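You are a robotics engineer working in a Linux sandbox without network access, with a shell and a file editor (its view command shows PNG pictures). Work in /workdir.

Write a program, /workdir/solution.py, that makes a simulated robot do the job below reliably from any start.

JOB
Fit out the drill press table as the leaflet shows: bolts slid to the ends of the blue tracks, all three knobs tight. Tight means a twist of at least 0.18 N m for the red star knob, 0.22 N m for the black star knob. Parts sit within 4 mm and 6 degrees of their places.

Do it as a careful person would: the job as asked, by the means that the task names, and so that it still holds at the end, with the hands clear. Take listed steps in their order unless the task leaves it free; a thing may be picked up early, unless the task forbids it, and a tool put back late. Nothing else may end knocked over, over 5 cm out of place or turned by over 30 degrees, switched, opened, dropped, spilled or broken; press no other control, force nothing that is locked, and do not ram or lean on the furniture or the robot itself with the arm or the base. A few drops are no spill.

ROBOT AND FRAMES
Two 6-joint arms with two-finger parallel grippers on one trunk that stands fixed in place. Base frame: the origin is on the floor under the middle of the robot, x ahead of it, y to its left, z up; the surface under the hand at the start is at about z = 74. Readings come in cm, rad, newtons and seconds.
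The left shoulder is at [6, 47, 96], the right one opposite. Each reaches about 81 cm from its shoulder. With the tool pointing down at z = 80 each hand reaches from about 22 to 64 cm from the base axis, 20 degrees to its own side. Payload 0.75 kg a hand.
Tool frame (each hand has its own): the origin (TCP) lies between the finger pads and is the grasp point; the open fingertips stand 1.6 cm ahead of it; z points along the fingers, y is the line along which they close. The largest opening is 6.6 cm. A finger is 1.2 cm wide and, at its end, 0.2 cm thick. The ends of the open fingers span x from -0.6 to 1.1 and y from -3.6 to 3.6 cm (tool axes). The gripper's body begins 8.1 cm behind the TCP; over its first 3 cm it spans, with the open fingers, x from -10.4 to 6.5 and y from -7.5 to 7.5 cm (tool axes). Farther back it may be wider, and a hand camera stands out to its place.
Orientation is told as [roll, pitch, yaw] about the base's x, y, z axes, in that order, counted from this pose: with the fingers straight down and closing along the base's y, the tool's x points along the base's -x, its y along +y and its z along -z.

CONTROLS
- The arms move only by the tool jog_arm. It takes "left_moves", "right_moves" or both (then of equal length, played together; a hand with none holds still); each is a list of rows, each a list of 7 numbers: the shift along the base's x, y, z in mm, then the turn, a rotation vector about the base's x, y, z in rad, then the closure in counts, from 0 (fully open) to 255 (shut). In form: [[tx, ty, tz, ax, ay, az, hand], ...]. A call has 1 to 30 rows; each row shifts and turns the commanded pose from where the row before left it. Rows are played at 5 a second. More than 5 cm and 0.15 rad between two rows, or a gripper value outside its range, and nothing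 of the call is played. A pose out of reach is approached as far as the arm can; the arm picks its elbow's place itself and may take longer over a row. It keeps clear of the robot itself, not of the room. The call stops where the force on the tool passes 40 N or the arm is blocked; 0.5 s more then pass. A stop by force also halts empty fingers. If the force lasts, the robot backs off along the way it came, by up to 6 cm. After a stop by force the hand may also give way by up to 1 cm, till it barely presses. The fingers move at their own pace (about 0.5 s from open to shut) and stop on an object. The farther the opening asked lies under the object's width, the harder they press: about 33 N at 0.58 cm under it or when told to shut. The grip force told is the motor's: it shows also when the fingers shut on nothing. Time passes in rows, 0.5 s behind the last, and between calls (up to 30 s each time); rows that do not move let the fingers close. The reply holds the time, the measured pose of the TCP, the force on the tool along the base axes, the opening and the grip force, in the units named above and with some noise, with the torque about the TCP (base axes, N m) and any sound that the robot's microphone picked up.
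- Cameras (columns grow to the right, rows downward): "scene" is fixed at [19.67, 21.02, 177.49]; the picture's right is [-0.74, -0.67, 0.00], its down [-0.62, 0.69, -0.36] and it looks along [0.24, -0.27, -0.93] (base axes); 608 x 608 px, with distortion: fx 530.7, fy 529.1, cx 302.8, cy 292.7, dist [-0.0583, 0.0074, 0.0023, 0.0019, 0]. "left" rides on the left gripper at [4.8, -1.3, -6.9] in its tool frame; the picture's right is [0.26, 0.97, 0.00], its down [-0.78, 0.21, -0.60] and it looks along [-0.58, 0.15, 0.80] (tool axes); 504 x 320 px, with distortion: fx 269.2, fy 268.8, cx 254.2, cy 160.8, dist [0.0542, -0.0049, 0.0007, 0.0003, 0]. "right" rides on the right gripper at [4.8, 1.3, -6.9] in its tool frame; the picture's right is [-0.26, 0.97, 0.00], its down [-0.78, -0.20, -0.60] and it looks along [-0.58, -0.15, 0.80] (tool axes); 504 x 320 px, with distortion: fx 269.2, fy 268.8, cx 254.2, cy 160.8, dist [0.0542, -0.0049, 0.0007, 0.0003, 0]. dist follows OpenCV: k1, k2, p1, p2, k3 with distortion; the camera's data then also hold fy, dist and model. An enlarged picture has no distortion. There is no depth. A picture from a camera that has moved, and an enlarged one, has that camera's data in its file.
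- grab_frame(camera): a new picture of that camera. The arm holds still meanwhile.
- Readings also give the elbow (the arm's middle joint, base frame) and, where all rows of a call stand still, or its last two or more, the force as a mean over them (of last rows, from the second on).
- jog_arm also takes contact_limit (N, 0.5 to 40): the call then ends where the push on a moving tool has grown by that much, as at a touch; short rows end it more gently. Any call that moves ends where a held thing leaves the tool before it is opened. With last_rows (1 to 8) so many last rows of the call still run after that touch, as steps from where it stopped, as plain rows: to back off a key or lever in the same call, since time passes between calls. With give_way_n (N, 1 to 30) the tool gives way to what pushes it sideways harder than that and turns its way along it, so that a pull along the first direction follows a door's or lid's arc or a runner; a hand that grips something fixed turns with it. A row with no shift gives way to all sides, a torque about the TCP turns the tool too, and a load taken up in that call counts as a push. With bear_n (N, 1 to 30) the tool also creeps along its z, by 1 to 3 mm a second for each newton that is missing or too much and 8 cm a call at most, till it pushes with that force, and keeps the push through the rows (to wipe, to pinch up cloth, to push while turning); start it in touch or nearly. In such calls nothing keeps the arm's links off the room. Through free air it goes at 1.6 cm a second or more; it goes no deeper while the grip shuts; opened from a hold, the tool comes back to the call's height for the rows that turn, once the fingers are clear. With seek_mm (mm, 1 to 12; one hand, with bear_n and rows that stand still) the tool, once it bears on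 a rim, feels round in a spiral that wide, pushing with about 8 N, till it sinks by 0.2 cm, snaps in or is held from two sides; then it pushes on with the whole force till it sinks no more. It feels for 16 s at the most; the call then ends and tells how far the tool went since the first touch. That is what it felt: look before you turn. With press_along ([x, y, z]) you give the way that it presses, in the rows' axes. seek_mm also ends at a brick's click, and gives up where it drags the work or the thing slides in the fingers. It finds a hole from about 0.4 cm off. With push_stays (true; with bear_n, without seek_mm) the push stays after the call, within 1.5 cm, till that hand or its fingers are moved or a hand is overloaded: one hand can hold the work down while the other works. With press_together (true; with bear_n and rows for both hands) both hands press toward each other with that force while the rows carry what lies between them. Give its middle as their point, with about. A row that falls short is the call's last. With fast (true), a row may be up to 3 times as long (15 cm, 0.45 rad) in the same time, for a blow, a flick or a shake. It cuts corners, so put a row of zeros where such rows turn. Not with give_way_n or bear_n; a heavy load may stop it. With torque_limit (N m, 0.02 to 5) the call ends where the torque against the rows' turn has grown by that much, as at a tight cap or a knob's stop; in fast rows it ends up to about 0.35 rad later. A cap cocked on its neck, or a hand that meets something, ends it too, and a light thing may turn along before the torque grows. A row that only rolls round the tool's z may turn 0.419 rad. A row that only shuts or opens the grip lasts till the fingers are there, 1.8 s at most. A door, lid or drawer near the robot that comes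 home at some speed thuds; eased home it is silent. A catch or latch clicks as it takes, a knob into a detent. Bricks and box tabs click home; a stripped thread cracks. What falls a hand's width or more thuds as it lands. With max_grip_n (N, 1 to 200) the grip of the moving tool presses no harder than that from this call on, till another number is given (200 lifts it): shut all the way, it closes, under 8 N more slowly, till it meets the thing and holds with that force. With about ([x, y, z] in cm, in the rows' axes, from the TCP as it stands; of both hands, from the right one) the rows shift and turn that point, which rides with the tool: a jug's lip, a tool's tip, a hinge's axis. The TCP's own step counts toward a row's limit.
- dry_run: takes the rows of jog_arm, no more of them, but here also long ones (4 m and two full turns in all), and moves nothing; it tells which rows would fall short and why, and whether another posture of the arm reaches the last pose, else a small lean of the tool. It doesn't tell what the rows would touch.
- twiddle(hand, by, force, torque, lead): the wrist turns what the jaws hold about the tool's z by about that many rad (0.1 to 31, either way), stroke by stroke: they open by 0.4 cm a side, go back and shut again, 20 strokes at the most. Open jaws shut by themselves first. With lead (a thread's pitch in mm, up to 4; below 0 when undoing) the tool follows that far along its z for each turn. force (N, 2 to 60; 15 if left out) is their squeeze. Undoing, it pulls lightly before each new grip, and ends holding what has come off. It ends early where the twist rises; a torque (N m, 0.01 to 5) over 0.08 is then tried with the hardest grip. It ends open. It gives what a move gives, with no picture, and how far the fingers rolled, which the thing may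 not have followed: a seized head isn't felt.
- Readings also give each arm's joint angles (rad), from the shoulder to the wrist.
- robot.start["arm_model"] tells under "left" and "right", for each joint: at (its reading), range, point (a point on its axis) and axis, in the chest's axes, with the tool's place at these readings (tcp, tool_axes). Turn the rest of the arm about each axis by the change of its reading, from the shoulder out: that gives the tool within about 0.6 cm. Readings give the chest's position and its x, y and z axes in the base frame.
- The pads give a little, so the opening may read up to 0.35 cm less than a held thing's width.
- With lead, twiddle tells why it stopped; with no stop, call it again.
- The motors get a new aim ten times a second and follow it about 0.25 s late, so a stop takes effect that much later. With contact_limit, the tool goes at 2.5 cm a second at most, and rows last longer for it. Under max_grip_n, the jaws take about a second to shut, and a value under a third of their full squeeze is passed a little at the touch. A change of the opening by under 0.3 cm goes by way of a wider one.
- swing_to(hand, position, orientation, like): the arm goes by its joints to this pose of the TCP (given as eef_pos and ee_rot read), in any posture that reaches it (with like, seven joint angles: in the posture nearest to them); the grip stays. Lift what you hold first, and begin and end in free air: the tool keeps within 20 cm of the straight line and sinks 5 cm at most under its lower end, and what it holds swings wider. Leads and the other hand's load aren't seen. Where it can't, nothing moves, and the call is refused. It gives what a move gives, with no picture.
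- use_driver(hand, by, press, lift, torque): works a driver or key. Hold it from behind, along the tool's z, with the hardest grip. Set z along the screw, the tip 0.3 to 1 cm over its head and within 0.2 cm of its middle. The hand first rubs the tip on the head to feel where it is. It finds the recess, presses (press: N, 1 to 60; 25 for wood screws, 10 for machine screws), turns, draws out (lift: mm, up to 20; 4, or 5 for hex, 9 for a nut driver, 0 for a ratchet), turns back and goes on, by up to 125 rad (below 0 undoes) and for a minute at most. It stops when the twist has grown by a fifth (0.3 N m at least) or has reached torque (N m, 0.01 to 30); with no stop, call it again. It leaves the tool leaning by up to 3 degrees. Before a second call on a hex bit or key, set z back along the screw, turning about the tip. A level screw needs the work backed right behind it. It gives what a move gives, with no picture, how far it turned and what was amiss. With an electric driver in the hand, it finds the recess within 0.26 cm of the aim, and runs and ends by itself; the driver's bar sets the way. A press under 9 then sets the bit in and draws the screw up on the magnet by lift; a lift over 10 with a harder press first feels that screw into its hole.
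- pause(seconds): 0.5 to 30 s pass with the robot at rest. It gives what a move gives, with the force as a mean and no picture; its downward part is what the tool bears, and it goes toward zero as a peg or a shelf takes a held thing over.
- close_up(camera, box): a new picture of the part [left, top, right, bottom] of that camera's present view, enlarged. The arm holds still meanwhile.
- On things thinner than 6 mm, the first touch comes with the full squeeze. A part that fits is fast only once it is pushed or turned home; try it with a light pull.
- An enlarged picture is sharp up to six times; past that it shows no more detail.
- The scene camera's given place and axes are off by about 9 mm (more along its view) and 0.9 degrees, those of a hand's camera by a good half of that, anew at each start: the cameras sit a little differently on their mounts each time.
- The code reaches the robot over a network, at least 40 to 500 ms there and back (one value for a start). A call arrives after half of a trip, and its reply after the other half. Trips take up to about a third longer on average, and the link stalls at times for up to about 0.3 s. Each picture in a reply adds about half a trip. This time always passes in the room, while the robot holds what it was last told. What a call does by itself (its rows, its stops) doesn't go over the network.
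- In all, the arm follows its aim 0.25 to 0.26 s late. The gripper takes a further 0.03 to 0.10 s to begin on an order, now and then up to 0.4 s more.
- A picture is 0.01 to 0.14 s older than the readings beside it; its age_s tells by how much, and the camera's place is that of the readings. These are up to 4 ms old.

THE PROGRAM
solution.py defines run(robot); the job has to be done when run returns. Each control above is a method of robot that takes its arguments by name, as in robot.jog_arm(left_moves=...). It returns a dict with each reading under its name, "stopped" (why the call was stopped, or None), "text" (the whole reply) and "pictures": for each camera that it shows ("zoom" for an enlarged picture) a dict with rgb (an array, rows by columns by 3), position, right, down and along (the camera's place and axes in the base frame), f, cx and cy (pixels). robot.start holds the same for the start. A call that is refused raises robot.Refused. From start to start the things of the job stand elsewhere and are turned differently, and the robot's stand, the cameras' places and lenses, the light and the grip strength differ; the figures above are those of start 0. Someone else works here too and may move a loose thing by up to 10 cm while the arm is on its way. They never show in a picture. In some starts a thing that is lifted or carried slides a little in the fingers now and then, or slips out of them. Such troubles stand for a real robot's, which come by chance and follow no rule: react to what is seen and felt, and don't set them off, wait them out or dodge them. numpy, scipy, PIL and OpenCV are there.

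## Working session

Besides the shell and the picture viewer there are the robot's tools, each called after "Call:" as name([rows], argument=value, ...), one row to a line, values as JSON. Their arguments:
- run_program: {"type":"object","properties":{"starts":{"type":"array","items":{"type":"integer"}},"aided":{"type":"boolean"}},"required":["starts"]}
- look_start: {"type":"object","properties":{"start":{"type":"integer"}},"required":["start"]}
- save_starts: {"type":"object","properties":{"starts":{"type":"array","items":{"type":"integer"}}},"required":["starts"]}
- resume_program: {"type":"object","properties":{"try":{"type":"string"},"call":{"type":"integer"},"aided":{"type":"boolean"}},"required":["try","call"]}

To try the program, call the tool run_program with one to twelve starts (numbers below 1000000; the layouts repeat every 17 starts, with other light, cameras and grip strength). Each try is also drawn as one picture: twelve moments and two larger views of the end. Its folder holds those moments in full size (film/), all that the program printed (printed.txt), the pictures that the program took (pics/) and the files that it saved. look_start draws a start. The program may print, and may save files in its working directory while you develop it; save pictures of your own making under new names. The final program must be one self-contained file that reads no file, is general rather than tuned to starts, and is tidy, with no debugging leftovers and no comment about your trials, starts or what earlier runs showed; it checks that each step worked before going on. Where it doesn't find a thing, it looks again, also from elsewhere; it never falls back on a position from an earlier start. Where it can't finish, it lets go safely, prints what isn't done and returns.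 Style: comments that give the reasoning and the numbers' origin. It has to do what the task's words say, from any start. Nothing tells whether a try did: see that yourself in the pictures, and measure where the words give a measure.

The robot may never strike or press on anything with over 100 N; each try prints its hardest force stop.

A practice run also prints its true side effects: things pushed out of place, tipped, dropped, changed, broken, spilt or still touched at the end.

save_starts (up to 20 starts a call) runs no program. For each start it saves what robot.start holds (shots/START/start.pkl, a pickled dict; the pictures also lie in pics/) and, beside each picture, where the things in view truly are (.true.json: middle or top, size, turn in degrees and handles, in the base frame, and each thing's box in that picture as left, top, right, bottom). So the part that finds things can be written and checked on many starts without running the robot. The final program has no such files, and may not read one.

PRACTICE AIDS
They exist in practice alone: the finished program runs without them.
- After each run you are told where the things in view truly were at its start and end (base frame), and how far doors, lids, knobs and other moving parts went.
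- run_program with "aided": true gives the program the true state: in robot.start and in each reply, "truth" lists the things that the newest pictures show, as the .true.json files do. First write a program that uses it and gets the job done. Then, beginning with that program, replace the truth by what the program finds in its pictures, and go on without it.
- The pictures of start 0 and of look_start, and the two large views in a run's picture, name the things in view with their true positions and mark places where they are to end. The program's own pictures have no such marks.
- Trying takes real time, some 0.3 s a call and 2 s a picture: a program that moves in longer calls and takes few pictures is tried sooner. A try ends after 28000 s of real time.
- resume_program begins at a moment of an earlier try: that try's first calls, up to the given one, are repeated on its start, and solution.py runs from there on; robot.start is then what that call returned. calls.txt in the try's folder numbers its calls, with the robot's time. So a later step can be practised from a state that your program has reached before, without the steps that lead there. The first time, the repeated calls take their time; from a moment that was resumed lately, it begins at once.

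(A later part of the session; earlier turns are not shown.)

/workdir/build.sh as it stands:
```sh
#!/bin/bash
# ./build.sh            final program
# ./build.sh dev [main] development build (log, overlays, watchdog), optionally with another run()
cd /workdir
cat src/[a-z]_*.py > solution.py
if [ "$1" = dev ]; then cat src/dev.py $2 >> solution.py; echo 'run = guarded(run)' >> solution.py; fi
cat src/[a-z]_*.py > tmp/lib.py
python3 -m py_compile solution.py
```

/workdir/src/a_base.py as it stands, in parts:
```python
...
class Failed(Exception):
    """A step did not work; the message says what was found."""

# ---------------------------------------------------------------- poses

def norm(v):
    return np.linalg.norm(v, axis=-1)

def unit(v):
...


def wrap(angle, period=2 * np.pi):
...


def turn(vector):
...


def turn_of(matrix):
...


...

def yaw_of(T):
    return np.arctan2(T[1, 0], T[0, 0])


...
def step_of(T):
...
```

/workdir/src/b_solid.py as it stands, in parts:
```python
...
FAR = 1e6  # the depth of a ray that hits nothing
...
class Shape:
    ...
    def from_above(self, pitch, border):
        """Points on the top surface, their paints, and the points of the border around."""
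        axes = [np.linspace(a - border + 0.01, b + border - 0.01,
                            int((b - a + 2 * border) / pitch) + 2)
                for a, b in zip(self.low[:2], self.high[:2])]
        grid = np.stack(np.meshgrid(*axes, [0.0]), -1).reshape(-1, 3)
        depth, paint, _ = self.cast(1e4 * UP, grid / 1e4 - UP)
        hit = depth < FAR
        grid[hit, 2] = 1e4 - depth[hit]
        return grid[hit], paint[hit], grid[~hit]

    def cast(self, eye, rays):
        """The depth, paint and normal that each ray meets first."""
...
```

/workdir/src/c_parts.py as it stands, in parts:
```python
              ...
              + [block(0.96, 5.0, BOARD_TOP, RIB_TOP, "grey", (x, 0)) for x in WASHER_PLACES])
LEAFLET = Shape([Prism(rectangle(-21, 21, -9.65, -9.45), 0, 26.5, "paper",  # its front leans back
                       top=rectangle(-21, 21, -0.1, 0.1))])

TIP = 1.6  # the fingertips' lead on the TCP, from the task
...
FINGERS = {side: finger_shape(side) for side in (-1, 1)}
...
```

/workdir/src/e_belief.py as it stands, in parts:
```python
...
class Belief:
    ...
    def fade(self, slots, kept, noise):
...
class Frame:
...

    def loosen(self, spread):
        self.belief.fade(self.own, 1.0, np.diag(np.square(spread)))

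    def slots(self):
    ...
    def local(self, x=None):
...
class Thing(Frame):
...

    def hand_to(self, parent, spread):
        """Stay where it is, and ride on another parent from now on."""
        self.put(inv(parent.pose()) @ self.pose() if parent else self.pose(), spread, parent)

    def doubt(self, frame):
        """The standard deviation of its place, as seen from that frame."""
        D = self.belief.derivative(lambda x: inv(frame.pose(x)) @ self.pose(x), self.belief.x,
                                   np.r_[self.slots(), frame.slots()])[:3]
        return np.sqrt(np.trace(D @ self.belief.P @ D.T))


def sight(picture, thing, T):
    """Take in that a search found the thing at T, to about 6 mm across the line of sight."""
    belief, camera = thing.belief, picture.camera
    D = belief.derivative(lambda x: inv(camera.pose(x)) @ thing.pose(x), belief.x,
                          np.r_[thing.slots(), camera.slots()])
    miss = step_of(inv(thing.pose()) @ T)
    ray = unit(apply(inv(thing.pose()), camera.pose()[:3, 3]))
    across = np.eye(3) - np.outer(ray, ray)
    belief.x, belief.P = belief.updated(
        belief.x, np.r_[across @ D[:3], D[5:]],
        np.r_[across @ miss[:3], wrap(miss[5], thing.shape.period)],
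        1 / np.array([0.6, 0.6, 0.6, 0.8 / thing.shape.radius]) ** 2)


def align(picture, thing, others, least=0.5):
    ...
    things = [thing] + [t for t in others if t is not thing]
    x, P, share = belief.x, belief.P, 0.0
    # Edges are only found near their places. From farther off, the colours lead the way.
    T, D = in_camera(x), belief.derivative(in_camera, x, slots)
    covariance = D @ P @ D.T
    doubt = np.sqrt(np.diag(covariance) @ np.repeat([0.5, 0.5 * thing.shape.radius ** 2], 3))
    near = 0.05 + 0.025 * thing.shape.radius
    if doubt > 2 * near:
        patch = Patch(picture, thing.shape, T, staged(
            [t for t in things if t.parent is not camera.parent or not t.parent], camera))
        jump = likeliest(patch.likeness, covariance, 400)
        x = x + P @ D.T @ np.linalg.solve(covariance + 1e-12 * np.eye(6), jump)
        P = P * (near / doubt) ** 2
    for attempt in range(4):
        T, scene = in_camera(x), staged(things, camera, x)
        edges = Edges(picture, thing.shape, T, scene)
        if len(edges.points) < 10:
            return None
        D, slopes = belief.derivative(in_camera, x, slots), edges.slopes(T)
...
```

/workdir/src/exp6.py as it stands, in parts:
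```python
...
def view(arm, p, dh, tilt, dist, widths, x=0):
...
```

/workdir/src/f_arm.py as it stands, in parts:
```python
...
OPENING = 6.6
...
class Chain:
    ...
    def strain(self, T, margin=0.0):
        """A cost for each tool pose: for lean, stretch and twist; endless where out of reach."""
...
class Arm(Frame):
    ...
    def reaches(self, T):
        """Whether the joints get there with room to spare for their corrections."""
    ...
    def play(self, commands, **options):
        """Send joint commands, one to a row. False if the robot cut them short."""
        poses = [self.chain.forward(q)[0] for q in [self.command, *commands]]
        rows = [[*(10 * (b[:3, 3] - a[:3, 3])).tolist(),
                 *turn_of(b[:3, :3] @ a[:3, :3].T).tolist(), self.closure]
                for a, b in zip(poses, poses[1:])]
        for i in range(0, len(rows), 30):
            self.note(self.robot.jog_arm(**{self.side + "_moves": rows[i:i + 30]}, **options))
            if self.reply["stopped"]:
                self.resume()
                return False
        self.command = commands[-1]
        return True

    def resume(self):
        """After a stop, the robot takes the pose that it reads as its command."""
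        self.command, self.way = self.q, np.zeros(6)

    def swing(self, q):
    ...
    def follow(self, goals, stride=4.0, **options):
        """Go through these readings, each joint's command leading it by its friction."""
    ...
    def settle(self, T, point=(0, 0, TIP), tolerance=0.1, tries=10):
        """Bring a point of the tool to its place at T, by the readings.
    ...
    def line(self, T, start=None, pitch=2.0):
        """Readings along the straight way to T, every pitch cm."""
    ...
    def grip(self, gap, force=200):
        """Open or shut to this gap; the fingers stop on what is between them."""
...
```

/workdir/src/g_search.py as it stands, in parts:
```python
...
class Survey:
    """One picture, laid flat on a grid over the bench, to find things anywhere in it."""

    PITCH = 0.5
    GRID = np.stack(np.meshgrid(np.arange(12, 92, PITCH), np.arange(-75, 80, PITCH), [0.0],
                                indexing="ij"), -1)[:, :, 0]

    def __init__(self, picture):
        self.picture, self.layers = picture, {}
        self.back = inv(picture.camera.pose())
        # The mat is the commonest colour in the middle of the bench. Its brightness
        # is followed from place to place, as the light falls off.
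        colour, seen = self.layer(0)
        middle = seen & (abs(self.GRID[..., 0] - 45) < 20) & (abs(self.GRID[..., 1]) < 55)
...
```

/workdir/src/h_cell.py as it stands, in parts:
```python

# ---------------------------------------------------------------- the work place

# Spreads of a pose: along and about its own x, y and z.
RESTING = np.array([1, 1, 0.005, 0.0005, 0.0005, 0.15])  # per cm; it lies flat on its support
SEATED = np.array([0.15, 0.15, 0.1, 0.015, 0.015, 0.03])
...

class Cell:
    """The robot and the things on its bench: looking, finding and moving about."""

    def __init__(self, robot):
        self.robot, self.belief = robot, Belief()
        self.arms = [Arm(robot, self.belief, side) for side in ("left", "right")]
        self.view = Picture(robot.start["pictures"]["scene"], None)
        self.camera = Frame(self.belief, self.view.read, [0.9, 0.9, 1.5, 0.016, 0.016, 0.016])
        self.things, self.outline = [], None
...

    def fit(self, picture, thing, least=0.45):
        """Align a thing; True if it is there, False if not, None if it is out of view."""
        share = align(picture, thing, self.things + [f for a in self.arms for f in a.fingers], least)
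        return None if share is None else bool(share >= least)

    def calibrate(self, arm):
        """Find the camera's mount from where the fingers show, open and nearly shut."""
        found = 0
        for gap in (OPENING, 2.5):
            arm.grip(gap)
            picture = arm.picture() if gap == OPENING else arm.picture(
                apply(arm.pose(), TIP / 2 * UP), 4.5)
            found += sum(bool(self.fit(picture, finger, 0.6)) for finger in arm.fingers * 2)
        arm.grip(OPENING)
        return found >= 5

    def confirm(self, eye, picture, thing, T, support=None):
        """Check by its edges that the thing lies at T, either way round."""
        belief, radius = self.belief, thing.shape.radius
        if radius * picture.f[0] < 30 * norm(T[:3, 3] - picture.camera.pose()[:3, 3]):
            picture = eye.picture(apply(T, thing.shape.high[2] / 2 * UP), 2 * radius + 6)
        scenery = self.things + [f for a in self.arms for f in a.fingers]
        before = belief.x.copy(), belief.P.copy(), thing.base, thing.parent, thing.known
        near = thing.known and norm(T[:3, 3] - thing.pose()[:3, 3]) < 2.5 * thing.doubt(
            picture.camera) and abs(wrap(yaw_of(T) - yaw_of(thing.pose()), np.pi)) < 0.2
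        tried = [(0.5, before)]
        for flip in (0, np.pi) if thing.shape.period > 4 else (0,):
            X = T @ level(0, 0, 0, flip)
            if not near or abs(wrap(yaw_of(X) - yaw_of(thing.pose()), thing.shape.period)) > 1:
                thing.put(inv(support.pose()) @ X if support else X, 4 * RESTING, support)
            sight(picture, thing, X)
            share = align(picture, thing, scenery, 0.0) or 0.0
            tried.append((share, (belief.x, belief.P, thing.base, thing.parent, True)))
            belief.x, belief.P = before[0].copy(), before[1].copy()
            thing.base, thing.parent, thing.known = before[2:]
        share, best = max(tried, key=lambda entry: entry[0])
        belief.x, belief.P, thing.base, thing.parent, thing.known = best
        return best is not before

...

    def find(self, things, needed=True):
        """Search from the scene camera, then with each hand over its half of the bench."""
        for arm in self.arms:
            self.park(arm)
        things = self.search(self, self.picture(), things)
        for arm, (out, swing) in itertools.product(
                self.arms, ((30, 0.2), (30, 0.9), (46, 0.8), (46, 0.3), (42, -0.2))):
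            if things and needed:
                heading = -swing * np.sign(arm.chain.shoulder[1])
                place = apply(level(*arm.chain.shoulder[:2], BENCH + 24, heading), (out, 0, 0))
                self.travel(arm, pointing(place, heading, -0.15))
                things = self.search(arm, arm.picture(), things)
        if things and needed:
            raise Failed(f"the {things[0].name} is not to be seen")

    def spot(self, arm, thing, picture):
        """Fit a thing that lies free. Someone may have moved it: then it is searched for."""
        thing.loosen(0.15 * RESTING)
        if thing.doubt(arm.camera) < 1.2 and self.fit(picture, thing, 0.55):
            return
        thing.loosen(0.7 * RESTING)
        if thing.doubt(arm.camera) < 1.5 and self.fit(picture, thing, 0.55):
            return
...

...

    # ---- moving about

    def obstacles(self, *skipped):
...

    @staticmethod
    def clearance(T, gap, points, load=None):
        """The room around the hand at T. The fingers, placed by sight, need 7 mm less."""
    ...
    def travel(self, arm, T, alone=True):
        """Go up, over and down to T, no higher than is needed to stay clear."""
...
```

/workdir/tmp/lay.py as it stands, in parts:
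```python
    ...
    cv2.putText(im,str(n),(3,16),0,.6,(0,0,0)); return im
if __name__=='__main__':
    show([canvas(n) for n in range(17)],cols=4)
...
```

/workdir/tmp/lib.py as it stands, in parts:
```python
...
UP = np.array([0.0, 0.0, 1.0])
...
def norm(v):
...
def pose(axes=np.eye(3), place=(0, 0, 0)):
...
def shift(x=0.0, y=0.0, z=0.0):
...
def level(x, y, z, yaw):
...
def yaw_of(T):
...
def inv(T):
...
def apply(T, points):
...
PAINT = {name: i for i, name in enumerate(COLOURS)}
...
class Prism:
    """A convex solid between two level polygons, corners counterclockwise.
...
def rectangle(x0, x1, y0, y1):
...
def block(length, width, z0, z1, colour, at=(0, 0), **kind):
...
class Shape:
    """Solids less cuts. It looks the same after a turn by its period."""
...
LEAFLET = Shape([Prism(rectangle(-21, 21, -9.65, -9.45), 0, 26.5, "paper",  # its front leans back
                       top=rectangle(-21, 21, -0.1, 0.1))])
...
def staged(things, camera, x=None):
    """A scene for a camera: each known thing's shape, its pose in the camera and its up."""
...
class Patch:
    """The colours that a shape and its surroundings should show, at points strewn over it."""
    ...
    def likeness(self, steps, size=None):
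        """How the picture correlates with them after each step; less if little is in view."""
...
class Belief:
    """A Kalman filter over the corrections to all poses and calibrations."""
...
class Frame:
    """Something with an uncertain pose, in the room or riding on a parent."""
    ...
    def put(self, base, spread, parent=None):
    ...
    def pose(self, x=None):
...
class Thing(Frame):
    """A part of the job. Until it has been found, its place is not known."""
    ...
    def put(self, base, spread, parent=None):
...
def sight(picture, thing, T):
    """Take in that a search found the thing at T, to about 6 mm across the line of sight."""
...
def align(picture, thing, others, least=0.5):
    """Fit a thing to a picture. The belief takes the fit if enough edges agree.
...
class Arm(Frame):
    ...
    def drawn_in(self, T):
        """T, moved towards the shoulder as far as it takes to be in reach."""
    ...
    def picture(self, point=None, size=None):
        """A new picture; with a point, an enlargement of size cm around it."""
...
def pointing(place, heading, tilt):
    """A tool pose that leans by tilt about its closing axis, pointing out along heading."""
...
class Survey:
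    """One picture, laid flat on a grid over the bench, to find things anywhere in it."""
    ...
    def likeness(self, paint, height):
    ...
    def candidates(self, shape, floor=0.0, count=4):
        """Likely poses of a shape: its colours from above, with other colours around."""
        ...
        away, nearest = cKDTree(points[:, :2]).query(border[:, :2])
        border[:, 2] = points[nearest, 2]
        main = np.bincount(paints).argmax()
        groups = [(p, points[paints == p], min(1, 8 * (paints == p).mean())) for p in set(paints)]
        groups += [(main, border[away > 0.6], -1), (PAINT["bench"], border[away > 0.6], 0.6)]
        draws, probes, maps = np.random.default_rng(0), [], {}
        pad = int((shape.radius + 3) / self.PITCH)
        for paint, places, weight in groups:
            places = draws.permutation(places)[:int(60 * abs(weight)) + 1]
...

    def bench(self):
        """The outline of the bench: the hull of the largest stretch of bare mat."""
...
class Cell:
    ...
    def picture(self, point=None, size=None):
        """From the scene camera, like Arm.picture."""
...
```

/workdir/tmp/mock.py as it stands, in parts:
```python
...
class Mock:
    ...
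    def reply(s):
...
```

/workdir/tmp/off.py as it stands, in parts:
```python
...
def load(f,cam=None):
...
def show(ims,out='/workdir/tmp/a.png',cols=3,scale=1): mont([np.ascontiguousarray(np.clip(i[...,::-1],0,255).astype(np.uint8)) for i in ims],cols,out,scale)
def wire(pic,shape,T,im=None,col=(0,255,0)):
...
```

```bash
cd /workdir; python3 - <<'E'
p='src/g_search.py'; s=open(p).read()
s=s.replace('''        border[:, 2] = points[nearest, 2]
        main = np.bincount(paints).argmax()
        groups = [(p, points[paints == p], min(1, 8 * (paints == p).mean())) for p in set(paints)]
        groups += [(main, border[away > 0.6], -1), (PAINT["bench"], border[away > 0.6], 0.6)]
''','''        border[:, 2] = points[nearest, 2]
        # Only the foot of a tall thing counts, as the rest may reach out of the picture.
        low = points[:, 2] < 4
        points, paints, border = points[low], paints[low], border[low[nearest] & (away > 0.6)]
        groups = [(p, points[paints == p], min(1, 8 * (paints == p).mean())) for p in set(paints)]
        groups += [(np.bincount(paints).argmax(), border, -1), (PAINT["bench"], border, 0.6)]
''')
s=s.replace("pad = int((shape.radius + 3) / self.PITCH)","pad = int((shape.radius + 3) / self.PITCH)")
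open(p,'w').write(s)
E
./build.sh; cat > tmp/leaf.py <<'E'
from lay import *
import lib,sys
from multiprocessing import Pool
def one(n):
    b=Belief(); pic=load('/workdir/shots/%d/pics/000_scene.png'%n); pic.camera=Frame(b,pic.read,[.9,.9,1.5,.016,.016,.016])
    S=Survey(pic); c=S.candidates(LEAFLET); out=[]; im=np.clip(pic.rgb,0,255).astype(np.uint8); best=0
    for T in c:
        b=Belief(); pic.camera=Frame(b,pic.read,[.9,.9,1.5,.016,.016,.016]); t=Thing(b,'l',LEAFLET); t.put(T,[4,4,.02,.002,.002,.3]); sight(pic,t,T); r=align(pic,t,[],0) or 0
        X=inv(pic.camera.pose())@t.pose(); l=Patch(pic,LEAFLET,X,[(LEAFLET,X,UP)]).likeness(np.zeros((1,6)))[0]
        out.append('%s %d %.2f %.2f'%(t.pose()[:2,3],np.degrees(yaw_of(t.pose())),r,l))
        if r>best: best=r; im=wire(pic,LEAFLET,X)
    print(n,*out); return im
if __name__=='__main__':
    show(Pool(2).map(one,range(17)),cols=6,scale=.42)
E
cd tmp; time OMP_NUM_THREADS=1 python3 leaf.py
```

```text
0 [82.15 -1.99] -87 0.63 0.48 [80.27  9.86] -87 0.23 0.09 [81.8  13.39] -90 0.28 0.15 [ 75.21 -10.08] -24 0.14 0.24
1 [86. 27.] -130 0.00 -0.01 [80.73  1.58] -90 0.49 0.33 [77.07 12.42] -89 0.32 0.08 [74.89 17.09] -91 0.34 0.10
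2 [80.2  17.65] -93 0.70 0.42 [75.45  9.38] -91 0.66 0.42 [72.62 -5.47] -20 0.20 0.25 [72.3  12.71] -88 0.26 0.11
9 [89.38  1.53] -76 0.62 0.25 [90.96 -1.99] -77 0.42 0.41 [88.49  5.96] -75 0.44 0.19 [90.54 -7.43] -77 0.39 0.39
10 [82.51  2.92] -92 0.79 0.48 [85.7  14.39] -91 0.26 0.14 [77.24 -9.3 ] -21 0.20 0.24 [81.7   3.29] -91 0.77 0.47
11 [87.4   0.46] -95 0.65 0.44 [83.85  9.76] -94 0.23 0.09 [ 73.75 -11.36] -14 0.14 0.15 [80.23  3.28] -96 0.57 0.39
15 [85.11 -7.99] -85 0.40 0.36 [91. 18.] -139 0.00 0.12 [83.71  6.6 ] -86 0.32 0.14 [84.07 13.18] -89 0.25 0.11
16 [88.1  -0.84] -87 0.66 0.51 [81.03 12.74] -87 0.22 0.09 [79.87 13.68] -86 0.21 0.07 [80.85 -9.95] -88 0.23 0.13
3 [86.7  15.79] -89 0.76 0.44 [81.93 25.99] -88 0.28 0.06 [86.09 19.66] -89 0.70 0.48 [78.44  2.51] -13 0.18 0.25
4 [80.88 17.35] -89 0.61 0.45 [76.25 24.87] -87 0.25 0.09 [78.67 24.81] -88 0.26 0.15 [79.2   9.08] -88 0.33 0.16
5 [87.2 -2.9] -90 0.74 0.49 [77.29 11.34] -91 0.27 0.13 [ 73.86 -16.34] -9 0.15 0.26 [79.54  5.89] -90 0.26 0.13
6 [83.47 12.83] -88 0.70 0.42 [76.92 25.33] -88 0.30 0.12 [71.67  1.  ] -4 0.31 0.30 [84.98 27.1 ] -162 0.19 0.31
7 [82.3  -9.52] -89 0.80 0.42 [77.97 -0.91] -88 0.23 0.14 [80.61  0.73] -89 0.26 0.16 [ 76.63 -24.16] -21 0.17 0.25
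8 [83.5 30. ] -134 0.00 0.08 [82.75  1.15] -81 0.75 0.41 [73.28 14.54] -83 0.35 0.15 [72.64 12.35] -84 0.36 0.19
12 [85.79  7.79] -91 0.77 0.50 [80.11 20.88] -91 0.26 0.07 [79.79 13.81] -90 0.23 0.14 [74.02 -5.81] -12 0.08 0.21
13 [90.52 -0.48] -88 0.96 0.47 [87.08 12.07] -88 0.22 0.14 [89.53  1.22] -87 0.88 0.47 [ 85.4  -14.65] -87 0.26 0.11
14 [87.84 -5.03] -96 0.71 0.49 [79.56  3.91] -96 0.25 0.14 [ 73.43 -15.47] -17 0.31 0.19 [82.49  0.45] -95 0.24 0.15
real	0m42.665s
user	1m11.721s
sys	0m4.503s
```

View /workdir/tmp/a.png

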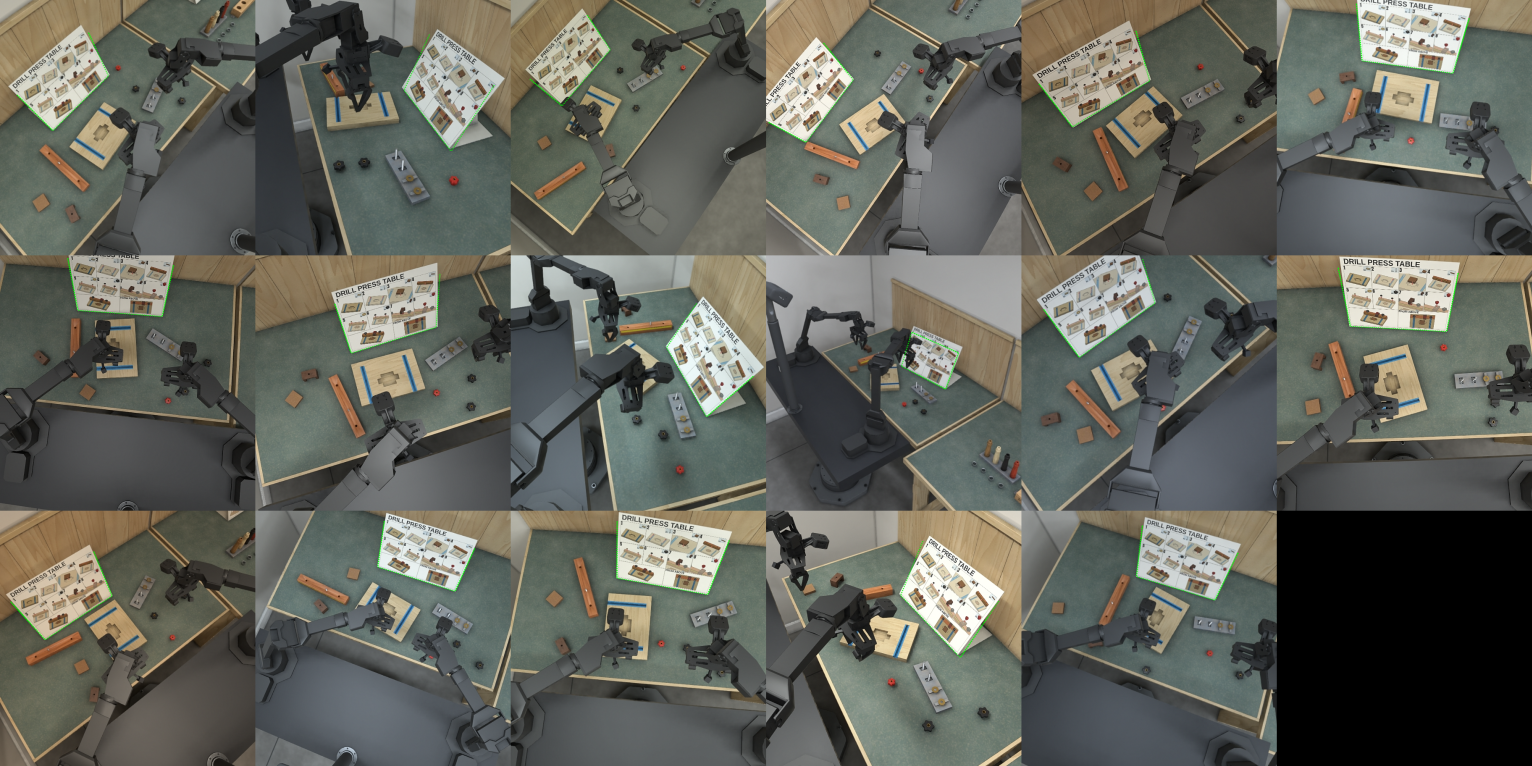

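```bash
cd /workdir; python3 - <<'E'
p='src/c_parts.py'; s=open(p).read()
s=s.replace('''LEAFLET = Shape([Prism(rectangle(-21, 21, -9.65, -9.45), 0, 26.5, "paper",  # its front leans back
                       top=rectangle(-21, 21, -0.1, 0.1))])''','''LEAFLET = Shape([Prism(rectangle(-21, 21, -0.1, 0.1), 0, 26.5, "paper",  # A3, leaning back
                       top=rectangle(-21, 21, 13.3, 13.5))])''')
open(p,'w').write(s)

p='src/e_belief.py'; s=open(p).read()
s=s.replace('''    def loosen(self, spread):
        self.belief.fade(self.own, 1.0, np.diag(np.square(spread)))
''','''    def loosen(self, spread, frame=None):
        """Allow for a slip, given along and about its own axes or those of a pose."""
        T = np.eye(4) if frame is None else inv(self.pose()) @ frame
        R = T[:3, :3]
        root = np.block([[R, np.cross(T[:3, 3], R.T).T], [0 * R, R]]) * spread
        self.belief.fade(self.own, 1.0, root @ root.T)
''')
s=s.replace('''    def hand_to(self, parent, spread):
        """Stay where it is, and ride on another parent from now on."""
        self.put(inv(parent.pose()) @ self.pose() if parent else self.pose(), spread, parent)
''','''    def resting(self, slack):
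        """The spread of a pose that may be off by slack cm, but lies flat on its support."""
        return slack * np.array([1, 1, 0.005, 0.0005, 0.0005, min(0.2, 1 / self.shape.radius)])
''')
s=s.replace('''        patch = Patch(picture, thing.shape, T, staged(
            [t for t in things if t.parent is not camera.parent or not t.parent], camera))
''','''        patch = Patch(picture, thing.shape, T,
                      staged([t for t in things if t.shape not in FINGERS.values()], camera))
''')
open(p,'w').write(s)

p='src/h_cell.py'; s=open(p).read()
a=s.index('class Cell:')
s='''
# ---------------------------------------------------------------- the work place

'''+s[a:]
a=s.index('    def fit(self'); b=s.index('    def calibrate(')
s=s[:a]+'''    def scenery(self):
        return self.things + [finger for arm in self.arms for finger in arm.fingers]

    def fit(self, picture, thing, least=0.45):
        """Align a thing; True if it is there, False if not, None if it is out of view."""
        share = align(picture, thing, self.scenery(), least)
        return None if share is None else bool(share >= least)

'''+s[b:]
a=s.index('    def confirm('); b=s.index('    def find(')
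s=s[:a]+'''    def confirm(self, eye, picture, thing, T, support):
        """Check by its edges and colours that the thing lies at T, either way round."""
        belief, radius = self.belief, thing.shape.radius
        if radius * picture.f[0] < 30 * norm(T[:3, 3] - picture.camera.pose()[:3, 3]):
            picture = eye.picture(apply(T, thing.shape.high[2] / 2 * UP), 2 * radius + 6)
        before = belief.x.copy(), belief.P.copy(), thing.base, thing.parent, thing.known
        best, kept = 0, before
        for flip in (0, np.pi) if thing.shape.period > 4 else (0,):
            X = T @ level(0, 0, 0, flip)
            thing.put(inv(support.pose()) @ X if support else X, thing.resting(4), support)
            sight(picture, thing, X)
            share = align(picture, thing, self.scenery(), 0.0) or 0.0
            alike = Patch(picture, thing.shape, inv(picture.camera.pose()) @ thing.pose(),
                          staged(self.things, picture.camera)).likeness(np.zeros((1, 6)))[0]
            if share > 0.42 and alike > 0.3 and share + alike > max(best, 0.9):
                best, kept = share + alike, (belief.x, belief.P, thing.base, support, True)
            belief.x, belief.P = before[0].copy(), before[1].copy()
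        belief.x, belief.P, thing.base, thing.parent, thing.known = kept
        return best > 0

    def search(self, eye, picture, things, support=None):
        """Look for these things all over a picture. Returns those that are still missing."""
        survey, missing = Survey(picture), []
        floor = support.shape.high[2] if support else 0.0
        for thing in things:
            taken = [t.pose()[:2, 3] for t in self.things
                     if t.known and t not in (thing, support) and thing not in t.supports()]
            if not any(self.confirm(eye, picture, thing, T, support)
                       for T in survey.candidates(thing.shape, floor)
                       if all(norm(T[:2, 3] - place) > 2.5 for place in taken)):
                missing.append(thing)
        if eye is self and self.outline is None:
            self.outline = [apply(inv(self.camera.pose()), p) for p in survey.bench()]
        return missing

'''+s[b:]
a=s.index('    def spot('); b=s.index('    # ---- moving about')
s=s[:a]+'''    def spot(self, eye, picture, thing):
        """Fit a thing that lies free. If it is not there, someone has moved it: search."""
        for slack in (0.06, 0.8):
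            for loose in (thing, *thing.supports()) if slack < 0.5 else thing.supports() or [thing]:
                if loose.parent is None or loose is thing:
                    loose.loosen(loose.resting(slack))
            for support in thing.supports()[::-1]:
                self.fit(picture, support, 0.55)
            if self.fit(picture, thing, 0.5):
                return
        lost = (thing.supports() or [thing])[-1]
        if self.search(eye, picture, [lost]) or not self.fit(picture, thing, 0.5):
            raise Lost(thing)

    def visit(self, arm, thing, side=0.0):
        """Look at a thing from above, with the whole of it in view."""
        place = thing.pose()[:3, 3]
        heading = np.arctan2(*(place - arm.chain.shoulder)[1::-1]) + side
        self.travel(arm, arm.drawn_in(pointing(place, heading, 0) @ shift(8, 0, -20)))
        picture = arm.picture()
        self.spot(arm, picture, thing)
        return picture

'''+s[b:]
open(p,'w').write(s)
E
python3 - <<'E'
import pickle,numpy as np
for r in ('008_start7','008_start9'):
    L=pickle.load(open('/workdir/runs/%s/log.pkl'%r,'rb'))
    print([ (round(d.get('left_finger_gap',-1),2),d.get('left_gripper_force')) for n,k,d in L[:9]])
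E
grep -n "stopped\|#" runs/006_start7/printed.txt | head
```

```text
[(6.61, 0.2), (6.61, 0.1), (6.61, 0.1), (6.61, 0.0), (-1, None), (2.46, 0.1), (-1, None), (6.59, 0.0), (6.59, 0.0)]
[(6.59, 0.0), (6.59, 0.0), (6.59, 0.0), (6.59, 0.1), (-1, None), (2.51, 0.0), (-1, None), (6.61, 0.0), (6.61, 0.1)]
26:   #86 swing_to stopped=None | 
38:   #113 jog_arm stopped=stopped in row 1 (left hand): the force on the tool passed its limit at 40 N (the readings are from after the stop); the commanded pose is now the measured one | stops so far: 1, the hardest at 40 N | stopped in row 1 (left hand): the force on the tool passed its limit at 40 N (the readings are from after the stop); the commanded pose is now the measured one
```

```bash
cd /workdir; python3 - <<'E'
p='src/a_base.py'; s=open(p).read()
s=s.replace('''

# ---------------------------------------------------------------- poses
''','''

class Lost(Failed):
    """A thing is not where it was thought to be."""

    def __init__(self, thing):
        super().__init__(f"the {thing.name} is not where it was")
        self.thing = thing


# ---------------------------------------------------------------- poses
''')
s=s.replace('''def yaw_of(T):''','''def grid(xs, ys):
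    """Level points, one for each pair of an x and a y."""
    return np.stack(np.meshgrid(xs, ys, [0.0], indexing="ij"), -1)[:, :, 0]


def inset(points, outline):
    """How far each point lies inside a convex outline that runs counterclockwise."""
    inward = unit(np.cross(UP, np.roll(outline, -1, 0) - outline))
    return (points @ inward.T - (outline * inward).sum(1)).min(-1)


def yaw_of(T):''')
open(p,'w').write(s)
p='src/b_solid.py'; s=open(p).read()
s=s.replace('''        grid = np.stack(np.meshgrid(*axes, [0.0]), -1).reshape(-1, 3)
        depth, paint, _ = self.cast(1e4 * UP, grid / 1e4 - UP)
        hit = depth < FAR
        grid[hit, 2] = 1e4 - depth[hit]
        return grid[hit], paint[hit], grid[~hit]''','''        points = grid(*axes).reshape(-1, 3)
        depth, paint, _ = self.cast(1e4 * UP, points / 1e4 - UP)
        hit = depth < FAR
        points[hit, 2] = 1e4 - depth[hit]
        return points[hit], paint[hit], points[~hit]''')
open(p,'w').write(s)
p='src/g_search.py'; s=open(p).read()
s=s.replace('''np.stack(np.meshgrid(np.arange(12, 92, PITCH), np.arange(-75, 80, PITCH), [0.0],
                                indexing="ij"), -1)[:, :, 0]''','''grid(np.arange(12, 92, PITCH), np.arange(-75, 80, PITCH))''')
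open(p,'w').write(s)

p='src/e_belief.py'; s=open(p).read()
a=s.index('    def doubt(self, frame):'); b=s.index('def sight(')
s=s[:a]+'''    def supports(self):
        """What it rides on, down to the thing on the bench or the arm."""
        below = self.parent.supports() if isinstance(self.parent, Thing) else []
        return [self.parent, *below] if self.parent else []


'''+s[b:]
open(p,'w').write(s)

p='src/f_arm.py'; s=open(p).read()
s=s.replace('''            if self.reply["stopped"]:
                self.resume()
                return False
        self.command = commands[-1]
        return True

    def resume(self):
        """After a stop, the robot takes the pose that it reads as its command."""
        self.command, self.way = self.q, np.zeros(6)
''','''            stopped, self.command = self.reply["stopped"], commands[:i + 30][-1]
            if stopped:  # the robot then takes the pose that it reads as its command
                self.command, self.way = self.q, np.zeros(6)
            if self.held and self.gap < 0.3 * self.held.width:
                part, self.held = self.held, None
                part.put(part.pose(), np.zeros(6))
                raise Lost(part)
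            if stopped:
                return False
        return True
''')
open(p,'w').write(s)

p='src/h_cell.py'; s=open(p).read()
a=s.index('    def spot('); b=s.index('    # ---- moving about')
s=s[:a]+'''    def spot(self, eye, picture, thing):
        """Fit a thing and what it lies on. If one is not there, it has been moved: search."""
        base, *upper = *thing.supports()[::-1], thing
        for loose in (base, *upper[-1:]):
            for slack in (0.06, 0.8):
                loose.loosen(loose.resting(slack))
                if self.fit(picture, loose, 0.5):
                    break
            else:
                if self.search(eye, picture, [loose], loose.parent):
                    raise Lost(loose)

    def visit(self, arm, thing, aside=0.0):
        """Look at a thing from above, with the whole of it in view."""
        place = thing.pose()[:3, 3]
        heading = np.arctan2(*(place - arm.chain.shoulder)[1::-1]) + aside
        self.travel(arm, arm.drawn_in(pointing(place, heading, 0) @ shift(8, 0, -20)))
        picture = arm.picture()
        self.spot(arm, picture, thing)
        return picture

'''+s[b:]
open(p,'w').write(s)
E
cat > src/i_handle.py <<'E'


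# ---------------------------------------------------------------- picking and placing

LEANS = np.radians([0, 10, 18, 25, 31, 36])  # a leaning tool reaches up to 12 cm farther
SEATED = np.array([0.1, 0.1, 0.03, 0.005, 0.005, 0.02])  # the play of a part in its seat
SLIP = np.array([0.3, 0.02, 0.3, 0.008, 0.08, 0.008])  # between the pads, in the tool's axes
# Where to aim in turn, in cm, when a part does not go in: within the fits' chamfers.
FEELERS = 0.13 * np.array([(0, 0), (0, 0), (1, 0), (-1, 0), (0, 1), (0, -1)])


class Part(Thing):
    """A thing that is handled, and the ways in which the fingers may hold it.

    The pads close over width, on the point middle, bite cm behind the
    fingertips and side cm to the camera's side of the TCP. Setting it down on
    its way counts as much as detour in strain.
    """

    def __init__(self, belief, name, shape, width, middle, bite, headings, side=0.3,
                 opening=OPENING, detour=1.0):
        super().__init__(belief, name, shape)
        self.width, self.opening, self.detour = width, opening, detour
        self.pad, self.middle = np.array([side, 0, TIP - bite]), np.array(middle, float)
        self.grips = np.array([pointing(self.middle, heading, lean) @ shift(*-self.pad)
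                               for heading in np.radians(headings) for lean in LEANS])
        self.leaning = np.tile(LEANS > 0, len(headings))
        self.turns = np.array([level(0, 0, 0, a) for a in np.arange(0, 6.2, shape.period)])


class Seat:
    """A place on a host, or on the bench.

    A part meets it entry cm above the place, and is let go release cm above it.
    """

    def __init__(self, host, local, entry=0.0, release=0.0, upright=False):
        self.host, self.local, self.upright = host, local, upright
        self.entry, self.release = entry, release

    def pose(self, x=0.0, y=0.0, z=0.0):
        return (self.host.pose() if self.host else np.eye(4)) @ self.local @ shift(x, y, z)

    def miss(self, part):
        """How far a part is shifted and turned from here; a turn by its period is none."""
        T = inv(self.pose()) @ part.pose()
        yaw = yaw_of(T)
        return step_of(T @ level(0, 0, 0, wrap(yaw, part.shape.period) - yaw))


class Handler(Cell):
    """Picks parts up and sets them down, guided by the hand's camera."""

    def holding(self, part, places, upright=False, margin=0.3):
        """The strain of holding a part at these places: by arm, place and grip."""
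        poses = places[..., None, :, :] @ part.grips
        cost = np.array([arm.chain.strain(poses, margin) for arm in self.arms])
        return np.where(part.leaning & upright, np.inf, cost)

    def picking(self, part):
        """The strain of picking a part up where it is, by arm and grip, if there is room."""
        cost, points = self.holding(part, part.pose()), self.obstacles()
        for a, g in np.argwhere(np.isfinite(cost)):
            if not self.has_room(self.arms[a], part, part.pose() @ part.grips[g], points):
                cost[a, g] = np.inf
        return cost

    def has_room(self, arm, part, T, points):
        return arm.reaches(T) and self.clearance(T, part.opening, points) > 0.75

    def fetch(self, part, targets, costs):
        """Pick a part up with the grip that suits one of the targets best.

        The costs are by arm, target and grip. Returns the arm and the target's number.
        """
        for _ in range(4):
            total, points = costs + self.picking(part)[:, None], self.obstacles(part)
            for index in np.argsort(total, None)[:min(400, np.isfinite(total).sum())]:
                a, target, g = np.unravel_index(index, total.shape)
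                if self.has_room(self.arms[a], part, targets[target] @ part.grips[g], points):
                    break
            else:
                raise Failed(f"no hand can take the {part.name} where it has to go")
            if self.grasp(self.arms[a], part, part.grips[g]):
                return self.arms[a], target
        raise Failed(f"the {part.name} could not be gripped")

    def grasp(self, arm, part, grip):
        """Shut the fingers on a part. False if it was elsewhere, or they missed it."""
        planned = part.pose()
        self.travel(arm, arm.drawn_in(planned @ grip @ shift(1.5, 0, -7)))
        arm.grip(part.opening)
        self.spot(arm, arm.picture(), part)
        moved = step_of(inv(planned) @ part.pose())
        if norm(moved[:3]) > 1.0 or abs(moved[5]) > 0.25:
            return False
        # Look again with the fingertips just above it, where little is left to go wrong.
        above = shift(z=part.shape.high[2] - part.middle[2] + TIP - part.pad[2] + 0.9)
        arm.follow(arm.line(above @ part.pose() @ grip))
        middle = apply(part.pose(), part.middle)
        self.spot(arm, arm.picture(middle, 2 * part.shape.radius + 4), part)
        if norm(apply(part.pose(), part.middle) - middle) > 1.0:
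            return False
        arm.settle(above @ part.pose() @ grip, part.pad, 0.2, 3)
        arm.follow(arm.line(part.pose() @ grip), 1.0)
        near = arm.settle(part.pose() @ grip, part.pad, (0.12, 0.12, 0.07), 8)
        if not near and norm(arm.miss(part.pose() @ grip, part.pad)[:3]) > 0.3:
            return False
        arm.grip(0)
        if not -0.5 < arm.gap - part.width < 0.5:
            arm.grip(part.opening)
            return False
        # The pads have centred it and squared it up. It may have crept along them.
        seen, squared_up = apply(inv(arm.pose()) @ part.pose(), part.middle), inv(grip)
        lean = turn_of((inv(arm.pose()) @ part.pose() @ grip)[:3, :3])[1]
        held = pose(turn([0, lean, 0]) @ squared_up[:3, :3])
        held[:3, 3] = seen * (1, 0, 1) - held[:3, :3] @ part.middle
        part.put(held, np.zeros(6), arm)
        part.loosen([0.1, 0.04, 0.05, 0.015, 0.02, 0.03], arm.pose() @ shift(*part.pad))
        arm.held = part
        return True

    def watch(self, arm, seat, slip, size=None):
        """Look at the held part and at its seat, since either may have moved."""
        part = arm.held
        picture = arm.picture(apply(part.pose(), part.shape.high[2] / 3 * UP) if size else None, size)
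        for slack in (slip, 1.0, 3.0):
            part.loosen(slack * SLIP, arm.pose() @ shift(*part.pad))
            if self.fit(picture, part):
                break
        else:
            raise Failed(f"the {part.name} is not to be made out in the hand")
        if seat.host:
            base, *upper = *seat.host.supports()[::-1], seat.host
            self.spot(arm, picture, base)
            for thing in upper:
                self.fit(picture, thing, 0.55)

    def aim(self, arm, seat, lift):
        """Of the part's turns that look alike, the one that is held best above its seat."""
        poses = seat.pose(z=lift) @ arm.held.turns @ inv(arm.held.local())
        costs = arm.chain.strain(poses, -0.4)
        for k in np.argsort(costs):
            if np.isfinite(costs[k]) and arm.reaches(poses[k]):
                return arm.held.turns[k]
        raise Failed(f"the hand does not reach the {arm.held.name}'s place")

    def lower(self, arm, seat):
        """Guide the held part into its seat, down to where it is to be let go."""
        part, size = arm.held, 2 * arm.held.shape.radius + 4
        facing = self.aim(arm, seat, seat.entry)

        def goal(height, aside=(0, 0)):
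            return seat.pose(*aside, height) @ facing @ inv(part.local())

        self.travel(arm, arm.drawn_in(goal(seat.entry + 4)))
        self.watch(arm, seat, 1.0)
        inside = max(seat.release, seat.entry - 0.7)
        for aside in FEELERS:
            arm.follow(arm.line(goal(seat.entry + 0.7)), 1.5)
            self.watch(arm, seat, 0.2, size)
            foot = part.local()[:3, 3]
            arm.settle(goal(seat.entry + 0.25, aside), foot, (0.06, 0.06, 0.12))
            for height in sorted({inside, seat.release}, reverse=True):
                arm.follow(arm.line(goal(height - 0.1, aside), pitch=0.5), 0.5)
                arm.settle(goal(height - 0.1, aside), foot, (0.3, 0.3, 0.1), 2)
                self.watch(arm, seat, 0.3, size)
                if seat.miss(part)[2] > height + 0.15 + 0.3 * (inside - height):
                    break
            else:
                return
        raise Failed(f"the {part.name} does not go into its place")

    def let_go(self, arm, seat, lift=4.0):
        """Open the fingers and draw them up. True if the part is then seen in its seat."""
        part, arm.held = arm.held, None
        yaw = yaw_of(inv(seat.pose()) @ part.pose())
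        square = part.shape.period > 1.1  # a star or a ring stays turned as it is
        part.put(seat.local @ level(0, 0, 0, yaw - square * wrap(yaw, part.shape.period)),
                 SEATED, seat.host)
        arm.grip(min(part.width + 1.6, OPENING))
        arm.follow(arm.line(shift(z=lift) @ arm.pose()), 1.5)
        arm.grip(OPENING)
        return self.inspect(arm, part, seat)

    def inspect(self, arm, part, seat):
        """Whether a part lies in its seat, with room to spare on the task's 4 mm and 6 degrees."""
        picture = arm.picture(apply(part.pose(), part.shape.high[2] / 2 * UP),
                              2 * part.shape.radius + 6)
        for support in part.supports()[-1:]:
            self.spot(arm, picture, support)
        for slack in (0.0, 1.0):
            part.loosen(slack * np.array([0.4, 0.4, 0.4, 0.1, 0.1, 0.1]))
            if self.fit(picture, part, 0.6):
                miss = seat.miss(part)
                return norm(miss[:3]) < 0.27 and norm(miss[3:]) < 0.07
        raise Lost(part)
E
python3 -c "
import json; print(json.load(open('/workdir/shots/7/pics/000_scene.true.json'))['things'][0])"
```

```text
{'name': 'drill press table', 'centre': [53.5, 0.0, 75.2], 'size': [28.0, 19.0, 2.4], 'yaw': -91.0, 'tilt': 0, 'foot_top_z': [74.0, 76.4], 'box': [227, 222, 405, 360]}
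```

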